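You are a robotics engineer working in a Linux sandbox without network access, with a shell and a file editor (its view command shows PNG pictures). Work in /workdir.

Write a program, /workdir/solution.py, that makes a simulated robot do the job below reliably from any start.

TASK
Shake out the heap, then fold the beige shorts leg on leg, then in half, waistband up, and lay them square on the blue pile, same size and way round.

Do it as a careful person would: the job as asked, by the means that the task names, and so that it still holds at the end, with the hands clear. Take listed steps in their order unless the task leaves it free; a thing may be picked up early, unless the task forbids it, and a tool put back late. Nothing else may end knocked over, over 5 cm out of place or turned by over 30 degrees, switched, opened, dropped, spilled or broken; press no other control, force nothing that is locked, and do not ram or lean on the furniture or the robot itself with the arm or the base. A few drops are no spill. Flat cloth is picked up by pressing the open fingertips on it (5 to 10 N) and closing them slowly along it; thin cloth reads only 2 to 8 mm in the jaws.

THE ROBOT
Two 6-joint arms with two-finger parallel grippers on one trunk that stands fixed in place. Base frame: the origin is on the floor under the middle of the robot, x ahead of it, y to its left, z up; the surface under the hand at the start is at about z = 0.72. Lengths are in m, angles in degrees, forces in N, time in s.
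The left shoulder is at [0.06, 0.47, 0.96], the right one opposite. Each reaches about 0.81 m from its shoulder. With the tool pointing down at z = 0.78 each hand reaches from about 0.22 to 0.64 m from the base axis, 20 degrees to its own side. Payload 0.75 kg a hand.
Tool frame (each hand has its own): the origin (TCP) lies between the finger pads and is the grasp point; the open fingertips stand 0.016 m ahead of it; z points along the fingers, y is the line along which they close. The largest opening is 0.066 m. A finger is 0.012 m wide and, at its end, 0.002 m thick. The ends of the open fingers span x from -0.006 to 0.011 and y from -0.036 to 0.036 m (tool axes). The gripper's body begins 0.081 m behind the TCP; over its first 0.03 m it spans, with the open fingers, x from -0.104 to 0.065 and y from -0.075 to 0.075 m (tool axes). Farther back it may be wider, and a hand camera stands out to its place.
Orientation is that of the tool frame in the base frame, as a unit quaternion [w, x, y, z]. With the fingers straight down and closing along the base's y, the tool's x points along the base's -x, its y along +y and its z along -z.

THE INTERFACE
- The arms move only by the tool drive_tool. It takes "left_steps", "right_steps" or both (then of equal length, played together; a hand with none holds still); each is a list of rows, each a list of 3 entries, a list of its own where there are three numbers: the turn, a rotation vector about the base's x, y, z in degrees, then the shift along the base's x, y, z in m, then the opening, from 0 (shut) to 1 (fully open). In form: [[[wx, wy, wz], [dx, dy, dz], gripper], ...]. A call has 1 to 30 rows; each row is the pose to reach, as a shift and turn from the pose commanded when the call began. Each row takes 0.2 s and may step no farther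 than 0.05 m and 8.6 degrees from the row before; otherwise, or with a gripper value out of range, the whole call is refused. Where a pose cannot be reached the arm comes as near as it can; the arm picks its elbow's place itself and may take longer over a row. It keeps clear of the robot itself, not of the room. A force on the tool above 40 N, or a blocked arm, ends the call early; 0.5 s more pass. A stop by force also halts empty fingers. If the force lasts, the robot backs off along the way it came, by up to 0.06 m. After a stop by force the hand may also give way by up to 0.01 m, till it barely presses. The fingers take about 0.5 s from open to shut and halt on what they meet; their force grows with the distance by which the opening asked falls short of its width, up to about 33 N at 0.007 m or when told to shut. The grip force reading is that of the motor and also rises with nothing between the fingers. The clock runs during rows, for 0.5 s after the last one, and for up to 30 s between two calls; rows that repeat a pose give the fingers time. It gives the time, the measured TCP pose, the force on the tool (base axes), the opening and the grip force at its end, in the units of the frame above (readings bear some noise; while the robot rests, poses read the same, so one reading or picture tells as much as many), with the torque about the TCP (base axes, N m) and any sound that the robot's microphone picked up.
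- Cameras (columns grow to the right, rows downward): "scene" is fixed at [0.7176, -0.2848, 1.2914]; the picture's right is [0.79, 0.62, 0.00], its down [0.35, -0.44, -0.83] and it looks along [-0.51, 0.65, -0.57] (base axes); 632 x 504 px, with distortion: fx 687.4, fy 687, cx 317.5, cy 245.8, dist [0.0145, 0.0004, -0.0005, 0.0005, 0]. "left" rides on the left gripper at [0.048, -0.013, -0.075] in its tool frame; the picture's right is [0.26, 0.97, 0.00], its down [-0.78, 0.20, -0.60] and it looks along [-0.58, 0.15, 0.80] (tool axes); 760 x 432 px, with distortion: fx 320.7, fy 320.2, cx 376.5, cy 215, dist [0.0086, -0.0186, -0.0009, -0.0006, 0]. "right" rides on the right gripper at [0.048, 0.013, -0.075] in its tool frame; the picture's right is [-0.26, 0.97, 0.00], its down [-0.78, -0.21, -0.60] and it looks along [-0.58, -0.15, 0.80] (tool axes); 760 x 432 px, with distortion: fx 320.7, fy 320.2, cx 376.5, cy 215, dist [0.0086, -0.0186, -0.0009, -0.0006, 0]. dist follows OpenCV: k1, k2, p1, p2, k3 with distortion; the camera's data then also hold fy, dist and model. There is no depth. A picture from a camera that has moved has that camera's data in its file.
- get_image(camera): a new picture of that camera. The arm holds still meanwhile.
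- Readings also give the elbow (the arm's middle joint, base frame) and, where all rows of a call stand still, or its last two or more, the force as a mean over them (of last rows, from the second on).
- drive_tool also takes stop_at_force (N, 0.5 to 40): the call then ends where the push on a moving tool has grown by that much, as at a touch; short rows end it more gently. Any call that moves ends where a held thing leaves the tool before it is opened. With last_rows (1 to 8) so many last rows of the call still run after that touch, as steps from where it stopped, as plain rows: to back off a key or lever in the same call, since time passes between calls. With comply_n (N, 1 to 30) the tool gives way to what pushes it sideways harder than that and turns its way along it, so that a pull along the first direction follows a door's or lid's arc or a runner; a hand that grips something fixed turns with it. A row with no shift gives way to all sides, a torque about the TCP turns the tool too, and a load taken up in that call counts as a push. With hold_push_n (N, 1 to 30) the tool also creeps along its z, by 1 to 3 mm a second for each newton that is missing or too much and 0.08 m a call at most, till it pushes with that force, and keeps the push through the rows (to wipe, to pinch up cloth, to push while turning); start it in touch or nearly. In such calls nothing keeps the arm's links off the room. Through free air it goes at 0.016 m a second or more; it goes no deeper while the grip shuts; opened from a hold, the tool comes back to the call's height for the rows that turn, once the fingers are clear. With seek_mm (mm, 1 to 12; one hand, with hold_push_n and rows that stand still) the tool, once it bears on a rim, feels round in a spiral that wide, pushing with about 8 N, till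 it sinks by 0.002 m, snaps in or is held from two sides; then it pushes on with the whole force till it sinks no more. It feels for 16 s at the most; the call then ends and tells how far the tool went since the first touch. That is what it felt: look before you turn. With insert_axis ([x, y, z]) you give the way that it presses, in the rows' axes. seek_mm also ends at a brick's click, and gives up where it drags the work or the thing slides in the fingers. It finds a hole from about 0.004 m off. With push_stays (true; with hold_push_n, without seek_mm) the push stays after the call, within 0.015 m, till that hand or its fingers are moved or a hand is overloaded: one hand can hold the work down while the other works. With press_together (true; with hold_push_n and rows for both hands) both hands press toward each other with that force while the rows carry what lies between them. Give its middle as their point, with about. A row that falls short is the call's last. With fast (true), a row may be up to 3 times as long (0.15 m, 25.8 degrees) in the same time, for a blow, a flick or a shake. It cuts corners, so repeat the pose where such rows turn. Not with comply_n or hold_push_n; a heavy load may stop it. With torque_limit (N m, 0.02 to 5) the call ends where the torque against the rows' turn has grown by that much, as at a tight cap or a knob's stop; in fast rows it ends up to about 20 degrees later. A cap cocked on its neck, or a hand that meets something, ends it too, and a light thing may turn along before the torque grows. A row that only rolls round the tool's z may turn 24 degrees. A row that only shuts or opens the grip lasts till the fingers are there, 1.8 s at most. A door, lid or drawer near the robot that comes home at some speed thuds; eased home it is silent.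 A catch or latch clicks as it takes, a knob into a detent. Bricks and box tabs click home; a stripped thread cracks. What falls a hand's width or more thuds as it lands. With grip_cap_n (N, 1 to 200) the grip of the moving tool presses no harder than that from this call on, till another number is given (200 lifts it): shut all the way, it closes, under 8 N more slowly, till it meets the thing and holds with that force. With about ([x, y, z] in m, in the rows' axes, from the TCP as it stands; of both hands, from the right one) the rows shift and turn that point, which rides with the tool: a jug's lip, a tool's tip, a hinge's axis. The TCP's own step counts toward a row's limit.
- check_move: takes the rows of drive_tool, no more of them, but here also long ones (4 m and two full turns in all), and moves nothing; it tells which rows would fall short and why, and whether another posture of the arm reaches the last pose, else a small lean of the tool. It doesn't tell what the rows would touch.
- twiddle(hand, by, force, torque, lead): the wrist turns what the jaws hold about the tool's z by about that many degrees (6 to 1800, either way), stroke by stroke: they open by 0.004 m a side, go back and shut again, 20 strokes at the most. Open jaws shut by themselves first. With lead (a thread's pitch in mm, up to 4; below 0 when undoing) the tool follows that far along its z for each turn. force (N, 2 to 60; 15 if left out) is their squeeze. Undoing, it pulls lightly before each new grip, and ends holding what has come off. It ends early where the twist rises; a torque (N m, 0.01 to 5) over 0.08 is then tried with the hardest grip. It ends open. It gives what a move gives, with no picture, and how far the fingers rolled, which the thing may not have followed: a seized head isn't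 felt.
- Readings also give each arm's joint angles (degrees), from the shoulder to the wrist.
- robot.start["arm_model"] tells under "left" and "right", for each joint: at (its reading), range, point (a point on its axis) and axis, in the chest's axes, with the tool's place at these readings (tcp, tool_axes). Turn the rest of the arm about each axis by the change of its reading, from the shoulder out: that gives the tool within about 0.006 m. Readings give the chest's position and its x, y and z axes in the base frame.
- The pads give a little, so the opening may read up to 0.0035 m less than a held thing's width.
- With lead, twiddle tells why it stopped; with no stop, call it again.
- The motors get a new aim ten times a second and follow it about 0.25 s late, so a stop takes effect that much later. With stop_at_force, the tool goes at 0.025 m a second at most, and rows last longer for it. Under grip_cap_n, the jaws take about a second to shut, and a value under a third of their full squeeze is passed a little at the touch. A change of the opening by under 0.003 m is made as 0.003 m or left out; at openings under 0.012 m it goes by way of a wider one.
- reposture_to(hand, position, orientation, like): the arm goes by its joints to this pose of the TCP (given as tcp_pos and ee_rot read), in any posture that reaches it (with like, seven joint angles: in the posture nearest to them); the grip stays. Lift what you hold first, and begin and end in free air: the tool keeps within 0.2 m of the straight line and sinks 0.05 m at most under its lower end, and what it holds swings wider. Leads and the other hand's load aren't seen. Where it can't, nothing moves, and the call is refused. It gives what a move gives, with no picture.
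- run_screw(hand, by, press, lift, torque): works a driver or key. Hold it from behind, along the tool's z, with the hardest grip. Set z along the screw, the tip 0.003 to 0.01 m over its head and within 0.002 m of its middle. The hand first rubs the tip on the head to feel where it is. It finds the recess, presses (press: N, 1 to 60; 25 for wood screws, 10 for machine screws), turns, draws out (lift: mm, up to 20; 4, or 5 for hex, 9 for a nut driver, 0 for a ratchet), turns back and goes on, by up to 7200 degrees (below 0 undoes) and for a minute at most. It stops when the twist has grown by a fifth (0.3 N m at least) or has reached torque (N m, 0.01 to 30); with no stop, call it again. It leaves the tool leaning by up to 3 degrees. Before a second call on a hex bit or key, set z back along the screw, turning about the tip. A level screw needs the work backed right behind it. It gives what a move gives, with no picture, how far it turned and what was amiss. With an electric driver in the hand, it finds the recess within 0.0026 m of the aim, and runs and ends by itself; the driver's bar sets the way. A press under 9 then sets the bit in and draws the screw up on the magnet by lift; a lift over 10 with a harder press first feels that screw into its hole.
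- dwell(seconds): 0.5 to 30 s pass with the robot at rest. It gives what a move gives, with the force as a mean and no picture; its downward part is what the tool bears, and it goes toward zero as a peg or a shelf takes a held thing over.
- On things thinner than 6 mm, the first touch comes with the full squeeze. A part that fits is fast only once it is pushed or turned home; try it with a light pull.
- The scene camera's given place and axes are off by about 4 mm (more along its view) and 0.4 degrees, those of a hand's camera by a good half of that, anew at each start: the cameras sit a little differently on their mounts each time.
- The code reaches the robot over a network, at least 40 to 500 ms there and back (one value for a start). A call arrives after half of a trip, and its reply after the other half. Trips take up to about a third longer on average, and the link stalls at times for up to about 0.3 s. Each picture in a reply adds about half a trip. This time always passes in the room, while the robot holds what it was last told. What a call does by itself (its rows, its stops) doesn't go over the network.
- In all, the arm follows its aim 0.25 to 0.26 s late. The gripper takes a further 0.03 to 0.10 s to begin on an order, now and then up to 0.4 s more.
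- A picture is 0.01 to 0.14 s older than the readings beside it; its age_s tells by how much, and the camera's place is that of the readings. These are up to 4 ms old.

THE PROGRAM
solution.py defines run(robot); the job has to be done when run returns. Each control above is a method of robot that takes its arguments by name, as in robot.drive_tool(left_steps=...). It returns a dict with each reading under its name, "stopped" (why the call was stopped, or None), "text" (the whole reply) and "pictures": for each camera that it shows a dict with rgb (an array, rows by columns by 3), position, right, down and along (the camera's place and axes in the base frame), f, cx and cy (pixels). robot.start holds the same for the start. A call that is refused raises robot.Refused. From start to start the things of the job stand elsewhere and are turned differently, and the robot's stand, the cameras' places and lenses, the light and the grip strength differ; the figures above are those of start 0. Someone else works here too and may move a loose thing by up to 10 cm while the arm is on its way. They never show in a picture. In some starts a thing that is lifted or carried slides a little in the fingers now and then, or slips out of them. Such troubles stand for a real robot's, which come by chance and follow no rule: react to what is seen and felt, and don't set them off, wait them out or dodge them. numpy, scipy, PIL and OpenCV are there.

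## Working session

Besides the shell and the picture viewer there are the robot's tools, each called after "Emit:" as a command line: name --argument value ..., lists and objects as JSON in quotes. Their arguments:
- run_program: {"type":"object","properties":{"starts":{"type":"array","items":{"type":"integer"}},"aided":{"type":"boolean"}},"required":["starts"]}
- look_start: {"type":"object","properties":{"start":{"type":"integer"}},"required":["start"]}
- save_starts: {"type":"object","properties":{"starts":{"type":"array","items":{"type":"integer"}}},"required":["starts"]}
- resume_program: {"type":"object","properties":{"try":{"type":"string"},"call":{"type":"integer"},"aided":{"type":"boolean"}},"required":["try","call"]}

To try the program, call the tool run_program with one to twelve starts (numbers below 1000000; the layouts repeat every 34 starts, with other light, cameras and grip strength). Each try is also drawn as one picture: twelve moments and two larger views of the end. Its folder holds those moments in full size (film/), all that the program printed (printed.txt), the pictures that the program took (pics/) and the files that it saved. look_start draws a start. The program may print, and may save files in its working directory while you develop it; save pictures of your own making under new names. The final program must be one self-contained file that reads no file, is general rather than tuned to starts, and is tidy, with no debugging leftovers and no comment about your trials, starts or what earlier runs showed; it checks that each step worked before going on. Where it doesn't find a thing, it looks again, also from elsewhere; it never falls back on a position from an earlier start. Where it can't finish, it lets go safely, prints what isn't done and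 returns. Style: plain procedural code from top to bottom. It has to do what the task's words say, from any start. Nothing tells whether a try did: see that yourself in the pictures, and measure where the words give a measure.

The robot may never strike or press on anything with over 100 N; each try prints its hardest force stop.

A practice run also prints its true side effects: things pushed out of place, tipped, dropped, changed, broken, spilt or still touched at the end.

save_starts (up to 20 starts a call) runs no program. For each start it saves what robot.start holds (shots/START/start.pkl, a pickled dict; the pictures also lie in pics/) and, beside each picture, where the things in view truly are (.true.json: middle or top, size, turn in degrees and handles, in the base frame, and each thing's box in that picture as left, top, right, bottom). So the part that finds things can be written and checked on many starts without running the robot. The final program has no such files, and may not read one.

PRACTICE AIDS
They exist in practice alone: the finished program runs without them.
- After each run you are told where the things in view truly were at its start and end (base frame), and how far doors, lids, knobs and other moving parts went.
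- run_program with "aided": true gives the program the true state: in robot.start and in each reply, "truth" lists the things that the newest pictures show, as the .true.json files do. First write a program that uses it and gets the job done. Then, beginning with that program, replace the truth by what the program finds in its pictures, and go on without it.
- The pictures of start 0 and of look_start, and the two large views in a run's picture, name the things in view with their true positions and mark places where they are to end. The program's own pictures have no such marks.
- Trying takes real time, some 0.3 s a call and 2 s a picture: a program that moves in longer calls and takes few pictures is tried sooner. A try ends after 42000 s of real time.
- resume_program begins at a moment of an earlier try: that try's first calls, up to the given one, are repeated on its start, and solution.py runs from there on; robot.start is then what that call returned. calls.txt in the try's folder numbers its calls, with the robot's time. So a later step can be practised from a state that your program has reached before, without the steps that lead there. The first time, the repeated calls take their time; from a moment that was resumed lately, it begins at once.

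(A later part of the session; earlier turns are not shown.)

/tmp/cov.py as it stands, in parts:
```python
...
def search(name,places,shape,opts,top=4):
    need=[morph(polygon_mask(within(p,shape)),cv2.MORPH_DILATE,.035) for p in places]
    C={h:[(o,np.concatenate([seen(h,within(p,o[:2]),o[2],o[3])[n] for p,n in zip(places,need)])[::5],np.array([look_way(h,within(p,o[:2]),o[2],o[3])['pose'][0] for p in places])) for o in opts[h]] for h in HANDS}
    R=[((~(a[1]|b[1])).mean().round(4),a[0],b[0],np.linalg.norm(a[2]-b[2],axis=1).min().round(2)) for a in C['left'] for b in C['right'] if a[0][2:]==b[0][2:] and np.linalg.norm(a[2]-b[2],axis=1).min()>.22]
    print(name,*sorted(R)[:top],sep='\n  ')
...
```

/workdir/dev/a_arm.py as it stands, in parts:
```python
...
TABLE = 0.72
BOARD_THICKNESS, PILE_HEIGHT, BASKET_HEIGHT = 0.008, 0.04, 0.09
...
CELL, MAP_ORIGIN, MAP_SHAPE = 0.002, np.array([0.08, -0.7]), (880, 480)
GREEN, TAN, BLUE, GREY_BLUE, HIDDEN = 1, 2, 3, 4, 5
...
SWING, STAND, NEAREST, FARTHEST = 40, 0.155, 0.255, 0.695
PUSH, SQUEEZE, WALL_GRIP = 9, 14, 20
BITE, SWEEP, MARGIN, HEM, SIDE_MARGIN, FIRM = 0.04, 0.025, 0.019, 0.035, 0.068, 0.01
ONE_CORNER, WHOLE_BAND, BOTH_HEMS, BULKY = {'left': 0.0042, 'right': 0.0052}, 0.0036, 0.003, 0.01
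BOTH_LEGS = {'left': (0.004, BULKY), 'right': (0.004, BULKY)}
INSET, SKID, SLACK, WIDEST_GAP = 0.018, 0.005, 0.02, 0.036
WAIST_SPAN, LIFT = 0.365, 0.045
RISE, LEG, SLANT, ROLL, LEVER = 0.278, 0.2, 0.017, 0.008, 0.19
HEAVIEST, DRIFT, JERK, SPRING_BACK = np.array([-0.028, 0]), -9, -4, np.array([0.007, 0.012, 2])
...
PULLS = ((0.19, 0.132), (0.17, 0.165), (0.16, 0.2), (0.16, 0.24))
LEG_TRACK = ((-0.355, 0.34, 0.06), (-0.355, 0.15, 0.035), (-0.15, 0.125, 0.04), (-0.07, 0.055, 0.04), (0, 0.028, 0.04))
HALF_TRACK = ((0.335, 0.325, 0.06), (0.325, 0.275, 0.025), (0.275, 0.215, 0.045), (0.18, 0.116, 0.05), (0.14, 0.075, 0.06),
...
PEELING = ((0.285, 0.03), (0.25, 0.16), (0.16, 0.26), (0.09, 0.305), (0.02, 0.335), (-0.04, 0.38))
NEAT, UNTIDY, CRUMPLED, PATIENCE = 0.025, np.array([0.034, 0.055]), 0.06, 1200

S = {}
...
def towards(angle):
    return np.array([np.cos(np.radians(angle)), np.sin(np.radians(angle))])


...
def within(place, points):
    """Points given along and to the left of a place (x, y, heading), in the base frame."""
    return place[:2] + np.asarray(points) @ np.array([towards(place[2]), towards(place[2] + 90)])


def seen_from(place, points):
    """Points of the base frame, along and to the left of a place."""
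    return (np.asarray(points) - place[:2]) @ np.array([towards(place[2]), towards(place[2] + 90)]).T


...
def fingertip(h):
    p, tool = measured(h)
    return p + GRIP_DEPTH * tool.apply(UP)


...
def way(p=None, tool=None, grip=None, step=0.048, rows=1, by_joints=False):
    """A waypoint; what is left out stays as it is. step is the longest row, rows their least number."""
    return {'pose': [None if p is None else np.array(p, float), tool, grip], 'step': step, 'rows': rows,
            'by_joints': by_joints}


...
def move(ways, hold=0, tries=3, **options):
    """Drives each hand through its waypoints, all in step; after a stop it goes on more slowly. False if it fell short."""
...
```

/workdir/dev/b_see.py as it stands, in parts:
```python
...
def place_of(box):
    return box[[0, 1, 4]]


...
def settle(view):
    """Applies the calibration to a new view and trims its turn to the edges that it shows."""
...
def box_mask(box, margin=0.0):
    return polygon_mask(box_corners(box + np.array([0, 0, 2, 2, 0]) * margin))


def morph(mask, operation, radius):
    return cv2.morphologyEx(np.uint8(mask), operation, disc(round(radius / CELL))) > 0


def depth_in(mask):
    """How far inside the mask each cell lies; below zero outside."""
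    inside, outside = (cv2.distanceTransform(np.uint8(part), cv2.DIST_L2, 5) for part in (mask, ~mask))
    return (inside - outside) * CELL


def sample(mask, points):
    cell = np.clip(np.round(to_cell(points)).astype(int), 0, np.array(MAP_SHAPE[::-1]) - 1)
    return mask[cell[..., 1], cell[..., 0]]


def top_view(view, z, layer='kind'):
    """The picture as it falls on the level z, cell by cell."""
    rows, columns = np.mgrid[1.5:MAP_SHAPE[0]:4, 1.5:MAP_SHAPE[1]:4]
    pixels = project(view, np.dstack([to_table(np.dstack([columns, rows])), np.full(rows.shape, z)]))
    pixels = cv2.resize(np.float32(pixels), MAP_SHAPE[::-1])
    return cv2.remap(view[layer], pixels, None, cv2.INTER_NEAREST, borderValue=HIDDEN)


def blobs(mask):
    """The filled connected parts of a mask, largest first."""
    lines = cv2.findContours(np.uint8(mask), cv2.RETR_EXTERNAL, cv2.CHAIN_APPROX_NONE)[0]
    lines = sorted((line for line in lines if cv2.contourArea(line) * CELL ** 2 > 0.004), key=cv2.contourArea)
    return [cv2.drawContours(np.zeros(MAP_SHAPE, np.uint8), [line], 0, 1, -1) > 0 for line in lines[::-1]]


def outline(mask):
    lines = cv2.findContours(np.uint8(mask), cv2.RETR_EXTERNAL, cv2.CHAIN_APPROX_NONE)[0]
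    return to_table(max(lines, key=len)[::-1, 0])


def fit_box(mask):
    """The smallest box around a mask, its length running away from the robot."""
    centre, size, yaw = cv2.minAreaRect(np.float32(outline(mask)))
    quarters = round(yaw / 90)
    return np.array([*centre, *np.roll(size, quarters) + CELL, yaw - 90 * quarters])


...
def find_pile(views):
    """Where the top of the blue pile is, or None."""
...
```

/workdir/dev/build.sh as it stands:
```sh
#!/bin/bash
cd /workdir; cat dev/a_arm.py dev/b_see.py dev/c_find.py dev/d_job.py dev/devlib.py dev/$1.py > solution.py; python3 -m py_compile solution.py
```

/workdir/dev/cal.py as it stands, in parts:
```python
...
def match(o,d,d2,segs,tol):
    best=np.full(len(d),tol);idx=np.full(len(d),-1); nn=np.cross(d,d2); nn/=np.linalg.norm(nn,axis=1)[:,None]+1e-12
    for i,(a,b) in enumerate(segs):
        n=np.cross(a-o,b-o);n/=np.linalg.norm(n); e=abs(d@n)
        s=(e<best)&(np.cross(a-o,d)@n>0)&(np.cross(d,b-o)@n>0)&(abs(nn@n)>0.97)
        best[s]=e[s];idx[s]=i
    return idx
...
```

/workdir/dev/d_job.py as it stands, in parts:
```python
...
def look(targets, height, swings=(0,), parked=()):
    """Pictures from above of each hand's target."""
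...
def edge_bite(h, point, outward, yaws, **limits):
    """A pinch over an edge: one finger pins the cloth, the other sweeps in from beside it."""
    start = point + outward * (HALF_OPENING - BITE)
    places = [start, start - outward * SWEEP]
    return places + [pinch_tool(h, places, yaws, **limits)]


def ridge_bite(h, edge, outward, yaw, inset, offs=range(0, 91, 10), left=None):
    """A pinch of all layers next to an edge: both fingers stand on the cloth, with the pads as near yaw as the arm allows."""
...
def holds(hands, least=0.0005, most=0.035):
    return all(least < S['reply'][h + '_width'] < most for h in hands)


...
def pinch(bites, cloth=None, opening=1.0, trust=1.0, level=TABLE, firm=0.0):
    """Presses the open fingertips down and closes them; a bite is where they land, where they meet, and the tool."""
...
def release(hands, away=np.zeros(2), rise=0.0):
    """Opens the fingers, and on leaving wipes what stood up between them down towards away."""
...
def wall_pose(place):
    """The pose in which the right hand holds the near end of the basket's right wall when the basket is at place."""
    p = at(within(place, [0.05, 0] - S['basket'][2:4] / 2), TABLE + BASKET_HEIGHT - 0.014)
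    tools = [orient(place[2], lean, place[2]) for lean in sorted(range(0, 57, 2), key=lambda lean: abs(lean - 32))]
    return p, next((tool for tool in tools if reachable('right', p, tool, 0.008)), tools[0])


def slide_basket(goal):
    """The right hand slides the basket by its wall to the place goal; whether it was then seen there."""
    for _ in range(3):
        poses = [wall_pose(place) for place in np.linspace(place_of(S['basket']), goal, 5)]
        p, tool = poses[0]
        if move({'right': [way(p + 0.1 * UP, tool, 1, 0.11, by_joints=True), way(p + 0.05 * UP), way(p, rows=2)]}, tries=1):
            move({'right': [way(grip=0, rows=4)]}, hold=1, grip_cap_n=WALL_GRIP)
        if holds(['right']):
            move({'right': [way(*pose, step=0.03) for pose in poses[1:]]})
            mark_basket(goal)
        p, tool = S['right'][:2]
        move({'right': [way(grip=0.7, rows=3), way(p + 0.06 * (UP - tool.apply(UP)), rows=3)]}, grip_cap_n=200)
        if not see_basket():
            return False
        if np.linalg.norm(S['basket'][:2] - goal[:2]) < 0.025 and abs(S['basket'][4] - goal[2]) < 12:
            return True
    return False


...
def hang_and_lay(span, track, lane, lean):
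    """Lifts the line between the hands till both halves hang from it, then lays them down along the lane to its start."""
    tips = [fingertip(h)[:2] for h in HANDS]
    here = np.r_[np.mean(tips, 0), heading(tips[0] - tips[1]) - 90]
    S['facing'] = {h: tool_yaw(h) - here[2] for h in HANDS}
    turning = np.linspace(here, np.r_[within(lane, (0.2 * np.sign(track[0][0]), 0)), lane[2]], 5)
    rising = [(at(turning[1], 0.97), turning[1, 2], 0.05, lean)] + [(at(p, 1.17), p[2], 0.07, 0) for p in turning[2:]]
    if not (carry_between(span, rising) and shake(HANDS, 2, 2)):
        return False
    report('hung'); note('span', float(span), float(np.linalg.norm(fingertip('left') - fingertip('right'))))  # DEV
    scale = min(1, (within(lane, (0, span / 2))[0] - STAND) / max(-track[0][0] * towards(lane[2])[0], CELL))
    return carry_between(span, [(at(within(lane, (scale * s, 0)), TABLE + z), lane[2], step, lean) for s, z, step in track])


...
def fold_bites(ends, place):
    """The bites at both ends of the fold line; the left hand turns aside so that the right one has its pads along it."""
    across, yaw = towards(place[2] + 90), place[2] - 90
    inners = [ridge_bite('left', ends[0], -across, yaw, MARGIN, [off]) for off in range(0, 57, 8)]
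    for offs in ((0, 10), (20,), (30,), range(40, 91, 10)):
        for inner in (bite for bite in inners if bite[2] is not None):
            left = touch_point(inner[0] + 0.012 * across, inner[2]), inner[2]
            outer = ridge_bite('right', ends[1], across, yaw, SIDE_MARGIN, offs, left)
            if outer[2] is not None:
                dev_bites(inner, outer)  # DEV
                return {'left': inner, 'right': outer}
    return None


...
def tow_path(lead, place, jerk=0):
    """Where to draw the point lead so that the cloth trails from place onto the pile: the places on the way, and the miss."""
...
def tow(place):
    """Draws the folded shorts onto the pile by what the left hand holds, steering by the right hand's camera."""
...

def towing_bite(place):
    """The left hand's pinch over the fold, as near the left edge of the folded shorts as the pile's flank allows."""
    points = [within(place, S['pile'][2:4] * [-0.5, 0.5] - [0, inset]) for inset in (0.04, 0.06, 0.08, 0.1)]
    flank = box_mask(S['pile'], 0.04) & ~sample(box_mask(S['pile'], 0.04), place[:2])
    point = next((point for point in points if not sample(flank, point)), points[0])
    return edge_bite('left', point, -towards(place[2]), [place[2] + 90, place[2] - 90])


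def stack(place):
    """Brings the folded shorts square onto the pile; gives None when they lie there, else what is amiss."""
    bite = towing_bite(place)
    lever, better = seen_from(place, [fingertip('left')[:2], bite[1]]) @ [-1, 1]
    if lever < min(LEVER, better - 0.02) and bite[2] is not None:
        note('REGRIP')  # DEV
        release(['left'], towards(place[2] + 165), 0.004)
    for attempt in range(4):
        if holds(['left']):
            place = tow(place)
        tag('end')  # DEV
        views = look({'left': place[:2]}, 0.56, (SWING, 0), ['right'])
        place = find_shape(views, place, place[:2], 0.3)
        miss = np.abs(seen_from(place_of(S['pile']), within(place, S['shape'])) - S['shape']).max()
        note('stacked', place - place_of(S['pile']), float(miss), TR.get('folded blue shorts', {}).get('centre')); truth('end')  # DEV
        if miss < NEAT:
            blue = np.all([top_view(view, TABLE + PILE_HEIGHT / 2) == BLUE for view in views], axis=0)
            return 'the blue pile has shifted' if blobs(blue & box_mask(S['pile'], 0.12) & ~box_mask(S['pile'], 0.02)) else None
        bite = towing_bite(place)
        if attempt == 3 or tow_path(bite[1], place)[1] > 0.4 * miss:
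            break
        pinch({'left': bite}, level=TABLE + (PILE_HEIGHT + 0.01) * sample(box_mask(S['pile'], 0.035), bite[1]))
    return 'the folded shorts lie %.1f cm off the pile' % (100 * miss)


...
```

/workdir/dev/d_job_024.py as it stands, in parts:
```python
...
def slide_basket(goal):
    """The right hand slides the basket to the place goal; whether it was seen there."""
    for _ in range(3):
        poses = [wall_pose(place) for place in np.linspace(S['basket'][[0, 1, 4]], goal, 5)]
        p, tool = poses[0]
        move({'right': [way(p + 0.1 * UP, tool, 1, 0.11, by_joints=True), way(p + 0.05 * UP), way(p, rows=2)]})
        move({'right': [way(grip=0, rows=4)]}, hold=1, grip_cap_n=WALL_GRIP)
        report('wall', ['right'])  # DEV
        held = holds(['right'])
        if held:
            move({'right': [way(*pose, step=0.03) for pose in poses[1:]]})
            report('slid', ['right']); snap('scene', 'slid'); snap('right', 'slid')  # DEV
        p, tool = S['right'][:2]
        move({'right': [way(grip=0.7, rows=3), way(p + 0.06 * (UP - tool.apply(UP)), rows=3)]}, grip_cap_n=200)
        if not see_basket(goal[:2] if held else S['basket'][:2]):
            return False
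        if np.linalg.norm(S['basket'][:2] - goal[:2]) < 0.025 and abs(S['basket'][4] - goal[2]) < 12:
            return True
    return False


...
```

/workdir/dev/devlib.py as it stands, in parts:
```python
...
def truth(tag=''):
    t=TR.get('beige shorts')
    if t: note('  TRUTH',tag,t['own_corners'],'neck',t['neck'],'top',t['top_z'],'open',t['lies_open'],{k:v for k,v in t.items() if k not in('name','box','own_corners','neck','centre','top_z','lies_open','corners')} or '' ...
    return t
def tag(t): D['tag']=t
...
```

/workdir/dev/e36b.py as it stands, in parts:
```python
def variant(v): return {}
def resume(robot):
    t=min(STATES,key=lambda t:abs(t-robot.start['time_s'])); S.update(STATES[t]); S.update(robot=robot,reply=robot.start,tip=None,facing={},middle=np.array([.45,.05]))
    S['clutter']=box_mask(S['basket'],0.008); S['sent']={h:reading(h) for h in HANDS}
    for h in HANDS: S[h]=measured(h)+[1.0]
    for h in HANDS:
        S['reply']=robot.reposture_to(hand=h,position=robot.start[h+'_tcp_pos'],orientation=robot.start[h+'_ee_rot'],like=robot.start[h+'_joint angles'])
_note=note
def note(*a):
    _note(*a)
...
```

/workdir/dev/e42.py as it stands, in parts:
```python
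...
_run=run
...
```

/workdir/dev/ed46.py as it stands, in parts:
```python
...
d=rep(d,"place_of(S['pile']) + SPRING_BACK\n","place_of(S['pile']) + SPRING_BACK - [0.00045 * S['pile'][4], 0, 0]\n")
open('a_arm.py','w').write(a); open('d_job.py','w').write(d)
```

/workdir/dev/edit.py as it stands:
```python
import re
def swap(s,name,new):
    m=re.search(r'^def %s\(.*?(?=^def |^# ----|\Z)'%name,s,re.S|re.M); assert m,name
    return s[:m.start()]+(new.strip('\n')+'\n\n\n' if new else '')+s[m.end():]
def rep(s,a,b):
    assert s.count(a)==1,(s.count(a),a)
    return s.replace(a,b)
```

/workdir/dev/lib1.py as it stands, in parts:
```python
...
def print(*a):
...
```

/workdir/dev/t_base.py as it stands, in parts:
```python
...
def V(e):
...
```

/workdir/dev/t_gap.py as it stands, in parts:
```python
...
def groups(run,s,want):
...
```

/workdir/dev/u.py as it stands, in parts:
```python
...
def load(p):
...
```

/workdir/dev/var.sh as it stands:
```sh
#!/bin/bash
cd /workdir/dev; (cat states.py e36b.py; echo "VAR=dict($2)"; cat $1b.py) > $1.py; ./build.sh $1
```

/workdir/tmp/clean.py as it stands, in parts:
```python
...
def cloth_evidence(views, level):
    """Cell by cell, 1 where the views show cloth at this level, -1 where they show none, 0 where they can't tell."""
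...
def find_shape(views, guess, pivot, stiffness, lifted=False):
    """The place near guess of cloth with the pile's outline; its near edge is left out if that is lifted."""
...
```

View /workdir/tmp/a.png

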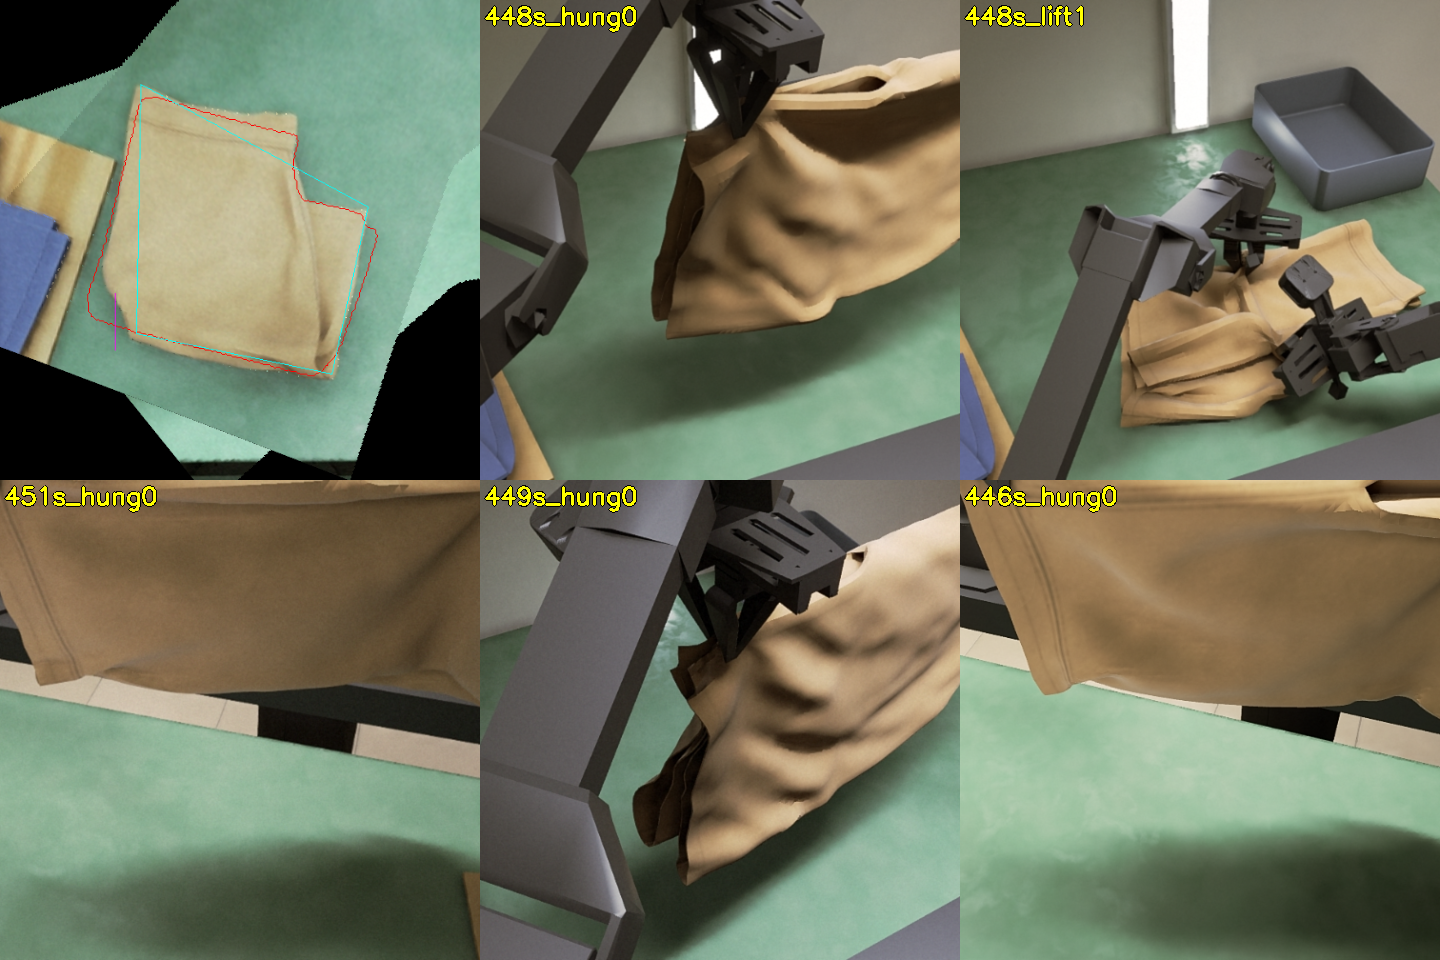

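```bash
cd /workdir/dev; sed -n 84,107p c_find.py; cat > t_as.py <<'EOF'
import re,glob,sys,pickle,numpy as np
R=[]
for run in map(int,sys.argv[1].split(',')):
  for d in sorted(glob.glob(f'/workdir/runs/{run:03d}_start*')):
    T=open(d+'/log.txt').read(); L=pickle.load(open(d+'/log.pkl','rb'))
    m=re.search(r'\|(\S+)\] doubled (\[.*?\]) (\[\[.*?\]\]) true (\[\[.*?\]\])',T)
    if not m: continue
    q=np.array(eval(m[4]))*1000; pre=T[:m.start()]; i=pre.rfind('inseams'); a=re.match(r'inseams (\[.*?\]) (\S+) (\[.*?\]) (\[.*?\]) (\S+)',pre[i:]); seam,mid=np.array(eval(a[3])),np.array(eval(a[4]))
    e=[e for e in L if e['tag'].startswith('gap') and e['t']<float(m[1])][-1]; c=np.array(e['truth']['beige shorts']['own_corners'])[:,:2]
    ac=(c[0]-c[1])/np.linalg.norm(c[0]-c[1]); P=lambda k:np.array(eval(re.findall(k+r' left (\[.*?\])',pre[i:])[-1]))[:2]
    f=lambda p:((p-(c[0]+c[1])/2)@ac)*1000; w=re.findall(r'lift left .* w (\S+)',pre[i:])[-1]
    r=[np.linalg.norm(c[0]-c[1])*1000,f(seam),f(mid),f(P('press')),f(P('shut')),float(a[5])*1000,float(w),(q[1]-q[0])[1],q[0][1],q[1][1]]; R.append(r)
    if run==int(sys.argv[2]): print(run,d.split('start')[1],'hemW %.0f seam %.0f mid %.0f press %.0f shut %.0f gap %.0f w %.1f | dH %.0f up %.0f low %.0f'%tuple(r))
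R=np.array(R); g=(R[:,8]>225)&(R[:,9]>215); R=R[g]; np.set_printoptions(precision=2,suppress=True); print(len(R),'mean',R.mean(0),'\nsd',R.std(0),'\ncorr dH',np.corrcoef(R.T)[7],'slope',np.polyfit(R[:,4],R[:,7],1))
EOF
python3 t_as.py 29,30,31,33,47 47
```

```text
def find_inseam(view, hem, down):
    """Where the legs meet on the line of the hems: at the sharpest line that runs along them."""
    offsets = np.arange(0.1, -0.1, -CELL / 2)
    line = hem + offsets[:, None] * towards(heading(down) + 90)
    grid = line - np.arange(0.012, 0.09, CELL)[:, None, None] * down
    pixels = np.float32(project(view, np.dstack([grid, np.full(grid.shape[:2], TABLE + 0.012)])))
    strip = np.log(cv2.remap(np.float32(view['rgb'][..., 0]) + 10, pixels, None, cv2.INTER_LINEAR, borderMode=cv2.BORDER_REPLICATE))
    fine, coarse = (cv2.GaussianBlur(strip, (0, 0), blur, sigmaY=2) for blur in (1.2, 2.4))
    sharp = cv2.GaussianBlur(((fine - coarse) ** 2).mean(0)[None], (0, 0), 12)[0]
    return line[min(np.argmax(sharp * (1 - (offsets / 0.1) ** 2) ** 2), np.argmax(offsets < -0.045))]


def fold_corner(cloth, planned):
    """Where the second fold is to meet the first one, headed down the legs of the doubled shorts."""
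    place = planned
    for _ in range(2):
        fold = edge_line(cloth, *within(place, [(-0.2, 0), (0.06, 0)]))
        waist, hem = (edge_line(cloth, *within(place, end)) for end in ([(-RISE, 0.18), (-RISE, 0.04)], [(LEG, 0.07), (LEG, 0.25)]))
        along = seen_from(fold, [waist[:2], hem[:2], planned[:2]])[:, 0] + [S['pile'][2], -LEG - 0.004, -0.004] - ROLL
        place = np.r_[within(fold, (np.clip(along[0], np.median(along) - 0.008, np.median(along) + 0.008), 0)), fold[2]]
    note('along', along - along[2])  # DEV
    return place


47 444 hemW 395 seam -8 mid -12 press -8 shut -12 gap 0 w 5.1 | dH 24 up 238 low 262
47 445 hemW 415 seam -23 mid -22 press -18 shut -21 gap 0 w 6.6 | dH 6 up 267 low 273
47 446 hemW 350 seam 44 mid 43 press 44 shut 40 gap 0 w 6.3 | dH 1 up 259 low 260
47 447 hemW 397 seam -1 mid -5 press -1 shut -3 gap 0 w 5.9 | dH 2 up 242 low 244
47 448 hemW 346 seam -74 mid -74 press -73 shut -73 gap 0 w 4.2 | dH 87 up 148 low 235
47 449 hemW 435 seam -26 mid -27 press -26 shut -27 gap 0 w 5.2 | dH -36 up 299 low 263
47 451 hemW 426 seam -28 mid -29 press -25 shut -27 gap 0 w 6.6 | dH -47 up 304 low 257
47 452 hemW 457 seam 22 mid 22 press 22 shut 19 gap 0 w 6.6 | dH 42 up 240 low 282
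47 454 hemW 416 seam 18 mid 19 press 21 shut 20 gap 0 w 3.8 | dH 26 up 240 low 266
47 459 hemW 427 seam 7 mid 5 press 3 shut -1 gap 0 w 5.6 | dH -1 up 282 low 281
47 461 hemW 464 seam -15 mid -14 press -16 shut -15 gap 0 w 4.8 | dH -14 up 275 low 261
47 464 hemW 416 seam -25 mid -25 press -23 shut -27 gap 0 w 5.7 | dH -31 up 281 low 250
30 mean [414.94  -2.63  -4.26  -3.29  -4.66   0.     5.56  -1.57 263.5  261.93] 
sd [32.37 26.86 28.08 28.23 28.5   0.    1.06 22.64 17.92 12.54] 
corr dH [-0.19  0.09  0.08  0.08  0.09   nan -0.08  1.   -0.83  0.61] slope [ 0.07 -1.25]
numpy/lib/_function_base_impl.py:3065: RuntimeWarning: invalid value encountered in divide
  c /= stddev[:, None]
numpy/lib/_function_base_impl.py:3066: RuntimeWarning: invalid value encountered in divide
  c /= stddev[None, :]
```

```bash
cd /workdir/dev; cat > t_as2.py <<'EOF'
import re,glob,sys,pickle,numpy as np
R=[]
for run in map(int,sys.argv[1].split(',')):
  for d in sorted(glob.glob(f'/workdir/runs/{run:03d}_start*')):
    T=open(d+'/log.txt').read(); L=pickle.load(open(d+'/log.pkl','rb'))
    m=re.search(r'\|(\S+)\] doubled (\[.*?\]) (\[\[.*?\]\]) true (\[\[.*?\]\])',T)
    if not m: continue
    q=np.array(eval(m[4]))*1000; pre=T[:m.start()]; i=pre.rfind('inseams'); a=re.match(r'inseams (\[.*?\]) (\S+) (\[.*?\]) (\[.*?\]) (\S+) hem (\[.*?\])',pre[i:])
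    if not a: continue
    e=[e for e in L if e['tag'].startswith('gap') and e['t']<float(m[1])][-1]; c=np.array(e['truth']['beige shorts']['own_corners'])[:,:2]
    F=[e for e in L if e['tag']=='flat' and e['t']<float(m[1])][-1]; cf=np.array(F['truth']['beige shorts']['own_corners'])[:,:2]
    ac=(c[0]-c[1])/np.linalg.norm(c[0]-c[1]); mid=np.array(eval(a[4])); off=eval(a[6])[1]*1000; true=((mid-(c[0]+c[1])/2)@ac)*1000
    R.append([run,int(d.split('start')[1]),np.linalg.norm(cf[0]-cf[1])*1000,np.linalg.norm(c[0]-c[1])*1000,float(a[2])*1000,off,true,off-true,(q[1]-q[0])[1],q[0][1],q[1][1]])
R=np.array(R); g=(R[:,9]>225)&(R[:,10]>215); R=R[g]; np.set_printoptions(precision=2,suppress=True,linewidth=150)
print('run start flatW gapW height off true centre dH up low'); print(R[np.argsort(R[:,5])].round().astype(int)); print(np.corrcoef(R[:,5],R[:,8])[0,1],np.polyfit(R[:,5],R[:,8],1))
EOF
python3 t_as2.py 29,30,31,33,47
```

```text
run start flatW gapW height off true centre dH up low
[[ 29  17 515 391 132 -54 -17 -37  19 232 251]
 [ 30 240 580 428 132 -45  -9 -36 -19 279 260]
 [ 30 243 526 400 132 -45 -26 -19  -2 262 260]
 [ 33 342 516 394 132 -45 -22 -23  -1 262 261]
 [ 47 447 505 397 132 -45  -5 -40   2 242 244]
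 [ 47 444 535 395 132 -45 -12 -34  24 238 262]
 [ 30 264 503 384 132 -37 -42   5  23 248 271]
 [ 47 464 525 416 165 -34 -25  -9 -31 281 250]
 [ 47 451 521 426 165 -33 -29  -4 -47 304 257]
 [ 33 349 548 445 132 -31 -12 -19  -7 254 247]
 [ 30 247 548 441 165 -30 -16 -14 -24 270 246]
 [ 47 445 531 415 165 -28 -22  -6   6 267 273]
 [ 30 254 479 382 132 -28 -45  17  18 256 274]
 [ 30 248 532 459 132 -23  -8 -15 -28 265 237]
 [ 47 449 492 435 132 -23 -27   4 -36 299 263]
 [ 47 461 524 464 132 -22 -14  -8 -14 275 261]
 [ 47 459 553 427 132 -21   5 -26  -1 282 281]
 [ 29  12 530 409 132 -17  11 -28 -16 274 258]
 [ 47 454 483 416 132 -16  19 -35  26 240 266]
 [ 29   8 545 469 132 -16 -19   3 -18 257 239]
 [ 33 346 430 370 132 -14 -64  50  13 260 273]
 [ 47 446 437 350 132 -10  43 -53   1 259 260]
 [ 30 252 490 443 132  -8  10 -18 -18 274 256]
 [ 30 242 470 407 132  -6  34 -40 -10 262 252]
 [ 33 361 505 465 132  -5  -6   1   7 267 274]
 [ 30 262 470 395 132  -5  38 -43  17 255 272]
 [ 47 452 489 457 132   2  22 -20  42 240 282]
 [ 33 364 517 439 132   6   8  -2  51 235 286]
 [ 30 271 407 363 132  19  48 -29   1 276 277]
 [ 33 369 413 364 132  24  56 -32 -25 290 265]]
0.11336730380371925 [0.13 1.29]
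```

```bash
cd /workdir/dev; grep -n "ROLL\|SLANT" *_job.py c_find.py b_see.py | cut -c1-90; sed -n 108,150p c_find.py; cd ../runs; for d in 047_*; do echo ${d#*start} $(grep -hE "\] (misfit|bites|folded|layers|span|REGRIP|STOPPED)" $d/log.txt | sed -E 's/^\[[^]]*\] //; s/([0-9]\.[0-9]{3})[0-9]+/\1/g; s/STOPPED.{0,22}(.{32}).*/STOP \1/; s/folded.*grip/grip/; s/layers True//' | tail -n +3 | tr -d ' ' | tr '\n' ' ') | cut -c1-260; done
```

```text
d_job.py:641:                for end, side in (((-SLANT, 0), -90), ((SLANT, 0.27), 90))]
c_find.py:102:        along = seen_from(fold, [waist[:2], hem[:2], planned[:2]])[:, 0] + [
def misfit(cloth, shape, ignored=False):
    """How far the cloth sticks out of an outline, and how far it falls short, away from the board and the ignored cells."""
    inside, counted = polygon_mask(shape), ~(box_mask(S['fit']['board'], 0.03) | ignored)
    return np.array([-depth_in(a)[b & counted].min(initial=0) for a, b in ((inside, cloth), (cloth, inside))])


def doubled_misfit(cloth, place):
    """The larger of the two for the outline of shorts that lie leg on leg."""
    middle, shape = within(place, DOUBLED.mean(0)), DOUBLED - DOUBLED.mean(0)
    place = best_fit(np.float32(cloth) * 2 - 1, shape, np.r_[middle, place[2]], middle, 0.3, 15)
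    return misfit(cloth, within(place, shape)).max()


def cloth_shift(view, cloth, point):
    """How far the cloth's outline near point lies from its place in the map; None if it is gone."""
    kind, centre, span = top_view(view, TABLE + 0.008), tuple(np.round(to_cell(point))), 12
    tan = (kind == TAN) & ~box_mask(S['fit']['board'], 0.012)
    seen = cv2.getRectSubPix(np.float32(tan) - np.isin(kind, (GREEN, BLUE, GREY_BLUE)), (49, 49), centre)
    if np.abs(seen).sum() < 200:
        return np.zeros(2)
    known = cv2.getRectSubPix(np.float32(cloth) * 2 - 1, (49 + 2 * span,) * 2, centre)
    agreement = cv2.matchTemplate(known, seen, cv2.TM_CCORR).ravel() / np.abs(seen).sum()
    shifts = (span - np.mgrid[:2 * span + 1, :2 * span + 1][::-1].reshape(2, -1).T) * CELL
    best = np.argmax(agreement - 2.5 * np.linalg.norm(shifts, axis=1))
    note('track', np.round(shifts[best] * 1000), float(agreement[best]))  # DEV
    return shifts[best] if agreement[best] > 0.55 else None


def cast(view, line, height, level):
    """The cells of a level that the view shows in line with an outline this high above the table."""
    eye = view['place']
    return polygon_mask(eye[:2] + (line - eye[:2]) * (eye[2] - level) / (eye[2] - TABLE - height))


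def cloth_evidence(views, level):
    """Cell by cell, 1 where the views show cloth at this level, -1 where they show none, 0 where they can't tell."""
    seen = np.zeros(MAP_SHAPE, np.float32)
    for view in views:
        kind, top = top_view(view, level), cast(view, within(place_of(S['pile']), S['shape']), PILE_HEIGHT, level)
        wood = morph(cast(view, box_corners(S['fit']['board']), BOARD_THICKNESS, level) & ~top, cv2.MORPH_DILATE, 0.006)
        seen += np.float32((kind == TAN) & ~wood) - np.isin(kind, (GREEN, BLUE))
    return np.clip(seen, -1, 1)

444 misfit0.018 bites[([0.556,0.017],(-36,28)),([0.4,0.019],(12,44))] STOPthand):theheldthingleftthe STOPhthand):theheldthingleftth [6.0,7.7] span0.1570.145 grip[-0.096,0.091][0.021,0.012] REGRIP
445 misfit0.016 bites[([0.545,0.053],(-30,20)),([0.378,0.059],(20,44))] [6.3,7.3] span0.1530.135 grip[-0.091,0.08][0.021,0.019]
446 misfit0.017 bites[([0.547,0.082],(-27,16)),([0.39,0.08],(13,44))] [5.7,6.3] span0.1630.152 grip[-0.097,0.092][0.027,0.014] REGRIP
447 misfit0.019 bites[([0.55,0.011],(-37,28)),([0.386,0.012],(11,40))] [5.5,6.9] span0.1590.148 grip[-0.083,0.102][0.029,0.017] REGRIP
448 misfit0.03 bites[([0.528,0.085],(-27,8)),([0.37,0.104],(25,44))] [6.5,4.2] STOPearmcan'ttakethatposefrom STOPearmcan'ttakethatposefrom span0.1440.146 STOPearmcan'ttakethatposefrom grip[-0.098,0.061][0.026,0.045] REGRIP STOPearmisstretched;shortby0.0
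449 misfit0.014 bites[([0.548,0.076],(-32,16)),([0.359,0.085],(8,36))] [4.1,6.7] span0.1840.178 grip[-0.086,0.097][0.023,0.016] REGRIP
451 misfit0.014 bites[([0.564,0.048],(-34,24)),([0.362,0.062],(6,32))] [5.1,5.7] span0.2020.191 grip[-0.098,0.11][0.020,0.019]
452 misfit0.018 bites[([0.561,0.068],(-21,20)),([0.386,0.068],(21,44))] STOPhthand):theheldthingleftth [5.5,7.4] span0.1760.167 grip[-0.103,0.111][0.014,0.012]
454 misfit0.013 bites[([0.536,0.046],(-27,20)),([0.367,0.042],(13,40))] [6.8,6.1] span0.1770.16 grip[-0.093,0.1][0.027,0.019]
459 misfit0.017 bites[([0.553,0.035],(-28,24)),([0.385,0.035],(12,44))] [6.3,7.0] span0.1680.152 grip[-0.1,0.103][0.023,0.017]
461 span0.4210.393 misfit0.019 bites[([0.543,0.093],(-13,12)),([0.36,0.092],(21,40))] STOPthand):theheldthingleftthe STOPhthand):theheldthingleftth STOPthand):theheldthingleftthe [8.2,7.6] span0.1790.165 grip[-0.102,0.099][0.019,0.034]
464 span0.4180.395 misfit0.018 bites[([0.553,0.041],(-30,24)),([0.382,0.044],(20,44))] [5.5,7.7] span0.1740.16 grip[-0.102,0.098][0.021,0.013]
```

```bash
cd /workdir/dev; for f in a_arm b_see c_find d_job; do cp $f.py ${f}_047.py; done
cat > ed48.py <<'EOF'
from edit import *
a=open('a_arm_047.py').read(); d=open('d_job_047.py').read()
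a=rep(a,'''LEG_TRACK = ((-0.355, 0.34, 0.06), (-0.355, 0.15, 0.035), (-0.15, 0.125, 0.04), (-0.07, 0.055, 0.04), (0, 0.028, 0.04))''',
'''LEG_TRACK = ((-0.29, 0.31, 0.05), (-0.355, 0.27, 0.02), (-0.355, 0.23, 0.02), (-0.325, 0.17, 0.035), (-0.28, 0.134, 0.04),
             (-0.15, 0.11, 0.04), (-0.07, 0.05, 0.04), (0, 0.028, 0.04))''')
a=rep(a,"BITE, SWEEP, MARGIN, HEM, SIDE_MARGIN, FIRM = 0.04, 0.025, 0.019, 0.035, 0.068, 0.01","BITE, SWEEP, MARGIN, HEM, FIRM = 0.04, 0.025, 0.019, 0.035, 0.01")
a=rep(a,"RISE, LEG, SLANT, ROLL, LEVER = 0.278, 0.2, 0.017, 0.008, 0.19","RISE, LEG, SLANT, ROLL, LEVER = 0.278, 0.2, 0.015, 0.015, 0.185")
a=rep(a,"np.array([0.034, 0.055])","np.array([0.038, 0.044])")
a=rep(a,"BOTH_LEGS = {'left': (0.004, BULKY), 'right': (0.004, BULKY)}","BOTH_LEGS = {'left': (0.0036, BULKY), 'right': (0.004, BULKY)}")
d=rep(d,"max(-track[0][0] * towards(lane[2])[0], CELL)","max(-min(track)[0] * towards(lane[2])[0], CELL)")
d=rep(d,"    inners = [ridge_bite(","    inset = np.clip((ends[1] - ends[0]) @ across - 0.205, 0.046, 0.068)\n    inners = [ridge_bite(")
d=rep(d,"across, yaw, SIDE_MARGIN, offs, left)","across, yaw, inset, offs, left)")
d=rep(d,'''    for _ in range(3):
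        poses = [wall_pose(place) for place in np.linspace(place_of(S['basket']), goal, 5)]''','''    aim = goal
    for _ in range(3):
        poses = [wall_pose(place) for place in np.linspace(place_of(S['basket']), aim, 5)]''')
d=rep(d,'''        if holds(['right']):
            move({'right': [way(*pose, step=0.03) for pose in poses[1:]]})''','''        held = holds(['right'])
        if held:
            move({'right': [way(*pose, step=0.03) for pose in poses[1:]]})''')
d=rep(d,'''        if np.linalg.norm(S['basket'][:2] - goal[:2]) < 0.025 and abs(S['basket'][4] - goal[2]) < 12:
            return True
''','''        miss = goal - place_of(S['basket'])
        if np.linalg.norm(miss[:2]) < 0.025 and abs(miss[2]) < 12:
            return True
        aim = aim + held * np.clip(miss, -0.025, 0.025)
''')
d=swap(d,'towing_bite','''
def towing_bite(place, seen=None, least=0.04):
    """The left hand's pinch over the fold, as near the left edge of the folded shorts as the pile's flank and what is seen allow."""
    points = [within(place, S['pile'][2:4] * [-0.5, 0.5] - [0, inset]) for inset in least + np.arange(4) * 0.02]
    flank = box_mask(S['pile'], 0.04) & ~sample(box_mask(S['pile'], 0.04), place[:2])
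    beside = within(place * [0, 0, 1], (0.025, 0.02))
    point = min(points, key=lambda point: 2 * sample(flank, point) + (seen is not None and sample(seen, point + beside) < 0))
    return edge_bite('left', point, -towards(place[2]), [place[2] + 90, place[2] - 90])
''')
d=swap(d,'stack','''
def pile_faults(views, seen):
    """What is amiss with the pile and the shorts on top of it, or None."""
    blue = np.all([top_view(view, TABLE + PILE_HEIGHT / 2) == BLUE for view in views], axis=0)
    around = box_mask(S['pile'], 0.12)
    note('faults', float(-depth_in(box_mask(S['pile']))[morph((seen > 0) & around, cv2.MORPH_OPEN, 0.004)].min()))  # DEV
    if blobs(blue & around & ~box_mask(S['pile'], 0.02)):
        return 'the blue pile has shifted'
    if morph((seen > 0) & around & ~box_mask(S['pile'], 0.04), cv2.MORPH_OPEN, 0.004).any():
        return 'the shorts lie on the pile, but they stick out over its edge'
    return None


def stack(place):
    """Brings the folded shorts square onto the pile; gives None when they lie there, else what is amiss."""
    bite, inset = towing_bite(place), 0.04
    lever, better = seen_from(place, [fingertip('left')[:2], bite[1]]) @ [-1, 1]
    if lever < min(LEVER, better - 0.02) and bite[2] is not None:
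        note('REGRIP')  # DEV
        release(['left'], towards(place[2] + 165), 0.004)
    for attempt in range(5):
        if holds(['left']):
            place, inset = tow(place), 0.04
        tag('end')  # DEV
        views = look({'left': place[:2]}, 0.56, (SWING, 0), ['right'])
        place = find_shape(views, place, place[:2], 0.3)
        level = TABLE + (PILE_HEIGHT + 0.01) * sample(box_mask(S['pile'], 0.035), towing_bite(place)[1])
        seen = cloth_evidence(views, level + 0.005)
        miss = np.abs(seen_from(place_of(S['pile']), within(place, S['shape'])) - S['shape']).max()
        note('stacked', place - place_of(S['pile']), float(miss), TR.get('folded blue shorts', {}).get('centre')); truth('end')  # DEV
        if miss < NEAT:
            return pile_faults(views, seen)
        bite = towing_bite(place, seen, inset)
        if attempt == 4 or tow_path(bite[1], place)[1] > 0.4 * miss:
            break
        pinch({'left': bite}, level=level)
        inset += 0.025
    return 'the folded shorts lie %.1f cm off the pile' % (100 * miss)
''')
open('a_arm.py','w').write(a); open('d_job.py','w').write(d)
EOF
python3 ed48.py; sed -n 215,235p b_see.py
cat > t_q.py <<'EOF'
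from t_end import *
exec(open('d_job.py').read())
def note(*a): print('  ',*a,end='')
for run in (47,30):
 for s in sorted(int(d.split('start')[1]) for d in glob.glob(f'/workdir/runs/{run:03d}_start*')):
  G=groups(run,s,'pile')
  if not G or not groups(run,s,'end'): continue
  pile=find_pile([settle(V(e)) for e in G[-1]]); S['pile']=fit_box(pile); S['shape']=seen_from(place_of(S['pile']),outline(pile)); S['clutter']=np.zeros(MAP_SHAPE,bool)
  W=[settle(V(e)) for e in groups(run,s,'end')[-1]]; print(s,end='')
  if s==444:
    p=place_of(S['pile'])+[0,-.355,4.9]; W=[settle(V(e)) for e in groups(run,s,'end')[0]]; print(seen_from(p,towing_bite(p,cloth_evidence(W,.725))[1])); continue
  print(pile_faults(W,cloth_evidence(W,.775)),end=' | ')
EOF
python3 t_q.py 2>&1 | sed -E 's/([0-9]\.[0-9]{3})[0-9]+/\1/g'
```

```text
def sample(mask, points):
    cell = np.clip(np.round(to_cell(points)).astype(int), 0, np.array(MAP_SHAPE[::-1]) - 1)
    return mask[cell[..., 1], cell[..., 0]]


def top_view(view, z, layer='kind'):
    """The picture as it falls on the level z, cell by cell."""
    rows, columns = np.mgrid[1.5:MAP_SHAPE[0]:4, 1.5:MAP_SHAPE[1]:4]
    pixels = project(view, np.dstack([to_table(np.dstack([columns, rows])), np.full(rows.shape, z)]))
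    pixels = cv2.resize(np.float32(pixels), MAP_SHAPE[::-1])
    return cv2.remap(view[layer], pixels, None, cv2.INTER_NEAREST, borderValue=HIDDEN)


def blobs(mask):
    """The filled connected parts of a mask, largest first."""
    lines = cv2.findContours(np.uint8(mask), cv2.RETR_EXTERNAL, cv2.CHAIN_APPROX_NONE)[0]
    lines = sorted((line for line in lines if cv2.contourArea(line) * CELL ** 2 > 0.004), key=cv2.contourArea)
    return [cv2.drawContours(np.zeros(MAP_SHAPE, np.uint8), [line], 0, 1, -1) > 0 for line in lines[::-1]]


def outline(mask):
444[-0.11  0.1 ]
445   faults 0.123the shorts lie on the pile, but they stick out over its edge | 446   faults 0.166the shorts lie on the pile, but they stick out over its edge | 447   faults 0.119the shorts lie on the pile, but they stick out over its edge | 448   faults 0.165the shorts lie on the pile, but they stick out over its edge | 449   faults 0.157the shorts lie on the pile, but they stick out over its edge | 451   faults 0.129the shorts lie on the pile, but they stick out over its edge | 452   faults 0.161the shorts lie on the pile, but they stick out over its edge | 454   faults 0.121the shorts lie on the pile, but they stick out over its edge | 459   faults 0.108the shorts lie on the pile, but they stick out over its edge | 461   faults 0.137the shorts lie on the pile, but they stick out over its edge | 464   faults 0.107the shorts lie on the pile, but they stick out over its edge | 240   faults 0.118the shorts lie on the pile, but they stick out over its edge | 242   faults 0.167the shorts lie on the pile, but they stick out over its edge | 243   faults 0.118the shorts lie on the pile, but they stick out over its edge | 247   faults 0.108the shorts lie on the pile, but they stick out over its edge | 248   faults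 0.120the shorts lie on the pile, but they stick out over its edge | 252   faults 0.150the shorts lie on the pile, but they stick out over its edge | 253   faults 0.149the shorts lie on the pile, but they stick out over its edge | 254   faults 0.167the shorts lie on the pile, but they stick out over its edge | 262   faults 0.120the shorts lie on the pile, but they stick out over its edge | 271   faults 0.152the shorts lie on the pile, but they stick out over its edge | 
```

```bash
cd /workdir/dev; python3 - <<'EOF'
s=open('ed48.py').read()
s=s.replace("sample(seen, point + beside) < 0","sample(seen, point + beside) <= 0").replace("(0.025, 0.02))","(0.02, 0.022))")
s=s.replace('''    around = box_mask(S['pile'], 0.12)
    note('faults', float(-depth_in(box_mask(S['pile']))[morph((seen > 0) & around, cv2.MORPH_OPEN, 0.004)].min()))  # DEV
''','''    around = box_mask(S['pile'], 0.12)
    shorts = blobs(morph((seen > 0) & around & box_mask(S['fit']['table'], -0.04), cv2.MORPH_OPEN, 0.006))[:1]
    note('faults', [float(-depth_in(box_mask(S['pile']))[part].min()) for part in shorts])  # DEV
''').replace("if morph((seen > 0) & around & ~box_mask(S['pile'], 0.04), cv2.MORPH_OPEN, 0.004).any():","if any((part & ~box_mask(S['pile'], 0.038)).any() for part in shorts):")
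open('ed48.py','w').write(s)
EOF
python3 ed48.py; python3 t_q.py 2>&1 | sed -E 's/([0-9]\.[0-9]{3})[0-9]+/\1/g; s/the shorts lie on the pile, but they//g'
```

```text
444[-0.11  0.08]
445   faults [-0.008]None | 446   faults [-0.008]None | 447   faults [0.006]None | 448   faults [0.025]None | 449   faults [-0.002]None | 451   faults [-0.008]None | 452   faults [-0.008]None | 454   faults [-0.008]None | 459   faults [0.006]None | 461   faults [0.014]None | 464   faults [-0.008]None | 240   faults [0.018]None | 242   faults [0.006]None | 243   faults [-0.002]None | 247   faults [-0.010]None | 248   faults [-0.010]None | 252   faults [-0.008]None | 253   faults [-0.009]None | 254   faults [-0.009]None | 262   faults [0.006]None | 271   faults [-0.002]None | 
```

```bash
cd /workdir/dev; python3 - <<'EOF'
s=open('ed48.py').read()
i=s.index("    shorts = blobs(morph("); j=s.index("    if blobs(blue & around")
s=s[:i]+'''    shorts = morph((seen > 0) & box_mask(S['pile'], 0.08) & box_mask(S['fit']['table'], -0.04), cv2.MORPH_OPEN, 0.006)
    note('faults', float(-depth_in(box_mask(S['pile']))[shorts].min(initial=1)))  # DEV
'''+s[j:]
s=s.replace("if any((part & ~box_mask(S['pile'], 0.038)).any() for part in shorts):","if (shorts & ~box_mask(S['pile'], 0.04)).any():").replace("    around = box_mask(S['pile'], 0.12)\n","").replace("blue & around &","blue & box_mask(S['pile'], 0.12) &")
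open('ed48.py','w').write(s)
EOF
python3 ed48.py; python3 t_q.py 2>&1 | sed -E 's/([0-9]\.[0-9]{3})[0-9]+/\1/g; s/the shorts lie on the pile, but they//g'; ./var.sh e40 "tracks=['old','old','old','old']"; sed -i 's/max(-track\[0\]\[0\] \* towards/max(-min(track)[0] * towards/' e40b.py; ./var.sh e40 "tracks=['old','old','old','old']"
```

```text
444[-0.11  0.08]
445   faults -0.008None | 446   faults -0.008None | 447   faults 0.011None | 448   faults 0.042 stick out over its edge | 449   faults -0.002None | 451   faults 0.012None | 452   faults 0.018None | 454   faults -0.008None | 459   faults 0.006None | 461   faults 0.014None | 464   faults -0.008None | 240   faults 0.018None | 242   faults 0.006None | 243   faults 0.011None | 247   faults -0.010None | 248   faults -0.010None | 252   faults -0.008None | 253   faults -0.009None | 254   faults 0.109 stick out over its edge | 262   faults 0.006None | 271   faults -0.002None | 
```

Emit:
resume_program --try "035_start410" --call 87 --aided true

```text
start 410: the program ran to its end; ended at 185 s after 20 calls; force stops 0; side effects: shorts is still touched; picture: runs/048_start410/film.png
truly, at the start (base frame, m): beige shorts middle [0.461, -0.061, 0.753], its own corners (two of the hem, then the upper outer ends) [[0.507, -0.071, 0.721], [0.498, 0.059, 0.721], [0.393, 0.057, 0.726], [0.368, -0.091, 0.722]], the middle of its top edge [0.441, 0.015, 0.721], 18% lying open
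truly, at the end (base frame, m): beige shorts middle [0.463, 0.007, 0.732], its own corners (two of the hem, then the upper outer ends) [[0.284, 0.219, 0.724], [0.337, 0.24, 0.73], [0.445, -0.22, 0.729], [0.442, -0.228, 0.748]], the middle of its top edge [0.595, -0.199, 0.738], 44% lying open; pile board middle [0.453, 0.39, 0.724], turned -109.0 degrees; folded blue shorts middle [0.447, 0.386, 0.752], turned -108.0 degrees; folded blue shorts middle [0.455, 0.39, 0.736], turned -111.0 degrees
lane [5.43e-01 6.00e-03 1.30e+01] span 0.378 place [5.80e-01 6.00e-02 1.03e+02] scale 0.99823844220618
OFF hung H0[-190,214,224] H1[-109,214,281] W2[-163,-191,277] W3[-200,-201,287] dH [81. -0.] dW [37. 10.]
OFF laid old H0[-205,263,4] H1[-150,273,5] W2[-143,-202,8] W3[-149,-207,27] dH [55. 10.] dW [6. 5.]
OFF hung H0[-149,214,233] H1[-109,199,277] W2[-171,-190,277] W3[-202,-196,286] dH [ 40. -14.] dW [31.  6.]
OFF laid old H0[-205,264,4] H1[-148,274,9] W2[-146,-201,8] W3[-151,-206,28] dH [57. 10.] dW [5. 6.]
OFF hung H0[-152,217,226] H1[-118,205,268] W2[-172,-193,278] W3[-201,-199,288] dH [ 34. -12.] dW [29.  6.]
OFF laid old H0[-206,262,4] H1[-149,272,9] W2[-143,-202,9] W3[-147,-208,28] dH [57. 10.] dW [4. 6.]
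OFF hung H0[-155,222,223] H1[-121,214,267] W2[-174,-194,282] W3[-204,-201,291] dH [34. -8.] dW [30.  7.]
OFF laid old H0[-204,266,4] H1[-148,274,10] W2[-146,-198,9] W3[-151,-205,28] dH [56.  9.] dW [5. 7.]
```

```bash
cd /workdir/dev; python3 - <<'EOF'
s=open('ed48.py').read()
i=s.index("    shorts = morph("); j=s.index("    if blobs(blue &")
s=s[:i]+'''    beyond = -depth_in(box_mask(S['pile']))
    shorts = morph((seen > 0) & (beyond < 0.06) & box_mask(S['fit']['table'], -0.04), cv2.MORPH_OPEN, 0.006)
    note('faults', float(beyond[shorts].max(initial=-1)))  # DEV
'''+s[j:]
s=s.replace("if (shorts & ~box_mask(S['pile'], 0.04)).any():","if (beyond[shorts] > 0.036).any():").replace("blue & box_mask(S['pile'], 0.12) & ~box_mask(S['pile'], 0.02)","blue & (beyond > 0.02) & (beyond < 0.12)")
open('ed48.py','w').write(s)
EOF
python3 ed48.py; python3 t_q.py 2>&1 | sed -E 's/([0-9]\.[0-9]{3})[0-9]+/\1/g; s/the shorts lie on the pile, but they//g; s/ +faults//g'; sed -i "s/if not globals().get('MOCK') and (tag_=='hung' or .*/if not globals().get('MOCK') and tag_ in('hung','laid') and not D.get('half'): snap('scene','s_'+tag_)/" e42.py; ./build.sh e42; cd ..; timeout 500 python3 dev/mock.py 181 185 2>&1 | tail -5 | cut -c1-200
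```

```text
444[-0.11  0.08]
445 -0.008None | 446 -0.008None | 447 0.011None | 448 0.042 stick out over its edge | 449 -0.002None | 451 0.012None | 452 0.018None | 454 -0.008None | 459 0.006None | 461 0.014None | 464 -0.008None | 240 0.018None | 242 0.006None | 243 0.011None | 247 -0.010None | 248 -0.010None | 252 -0.008None | 253 -0.009None | 254 -0.009None | 262 0.006None | 271 -0.002None | [3|247.5] RESULT the shorts lie on the pile, but they stick out over its edge
Not done: the blue pile has shifted.
181 time 266 basket
Not done: the shorts lie on the pile, but they stick out over its edge.
185 time 269 basket
```

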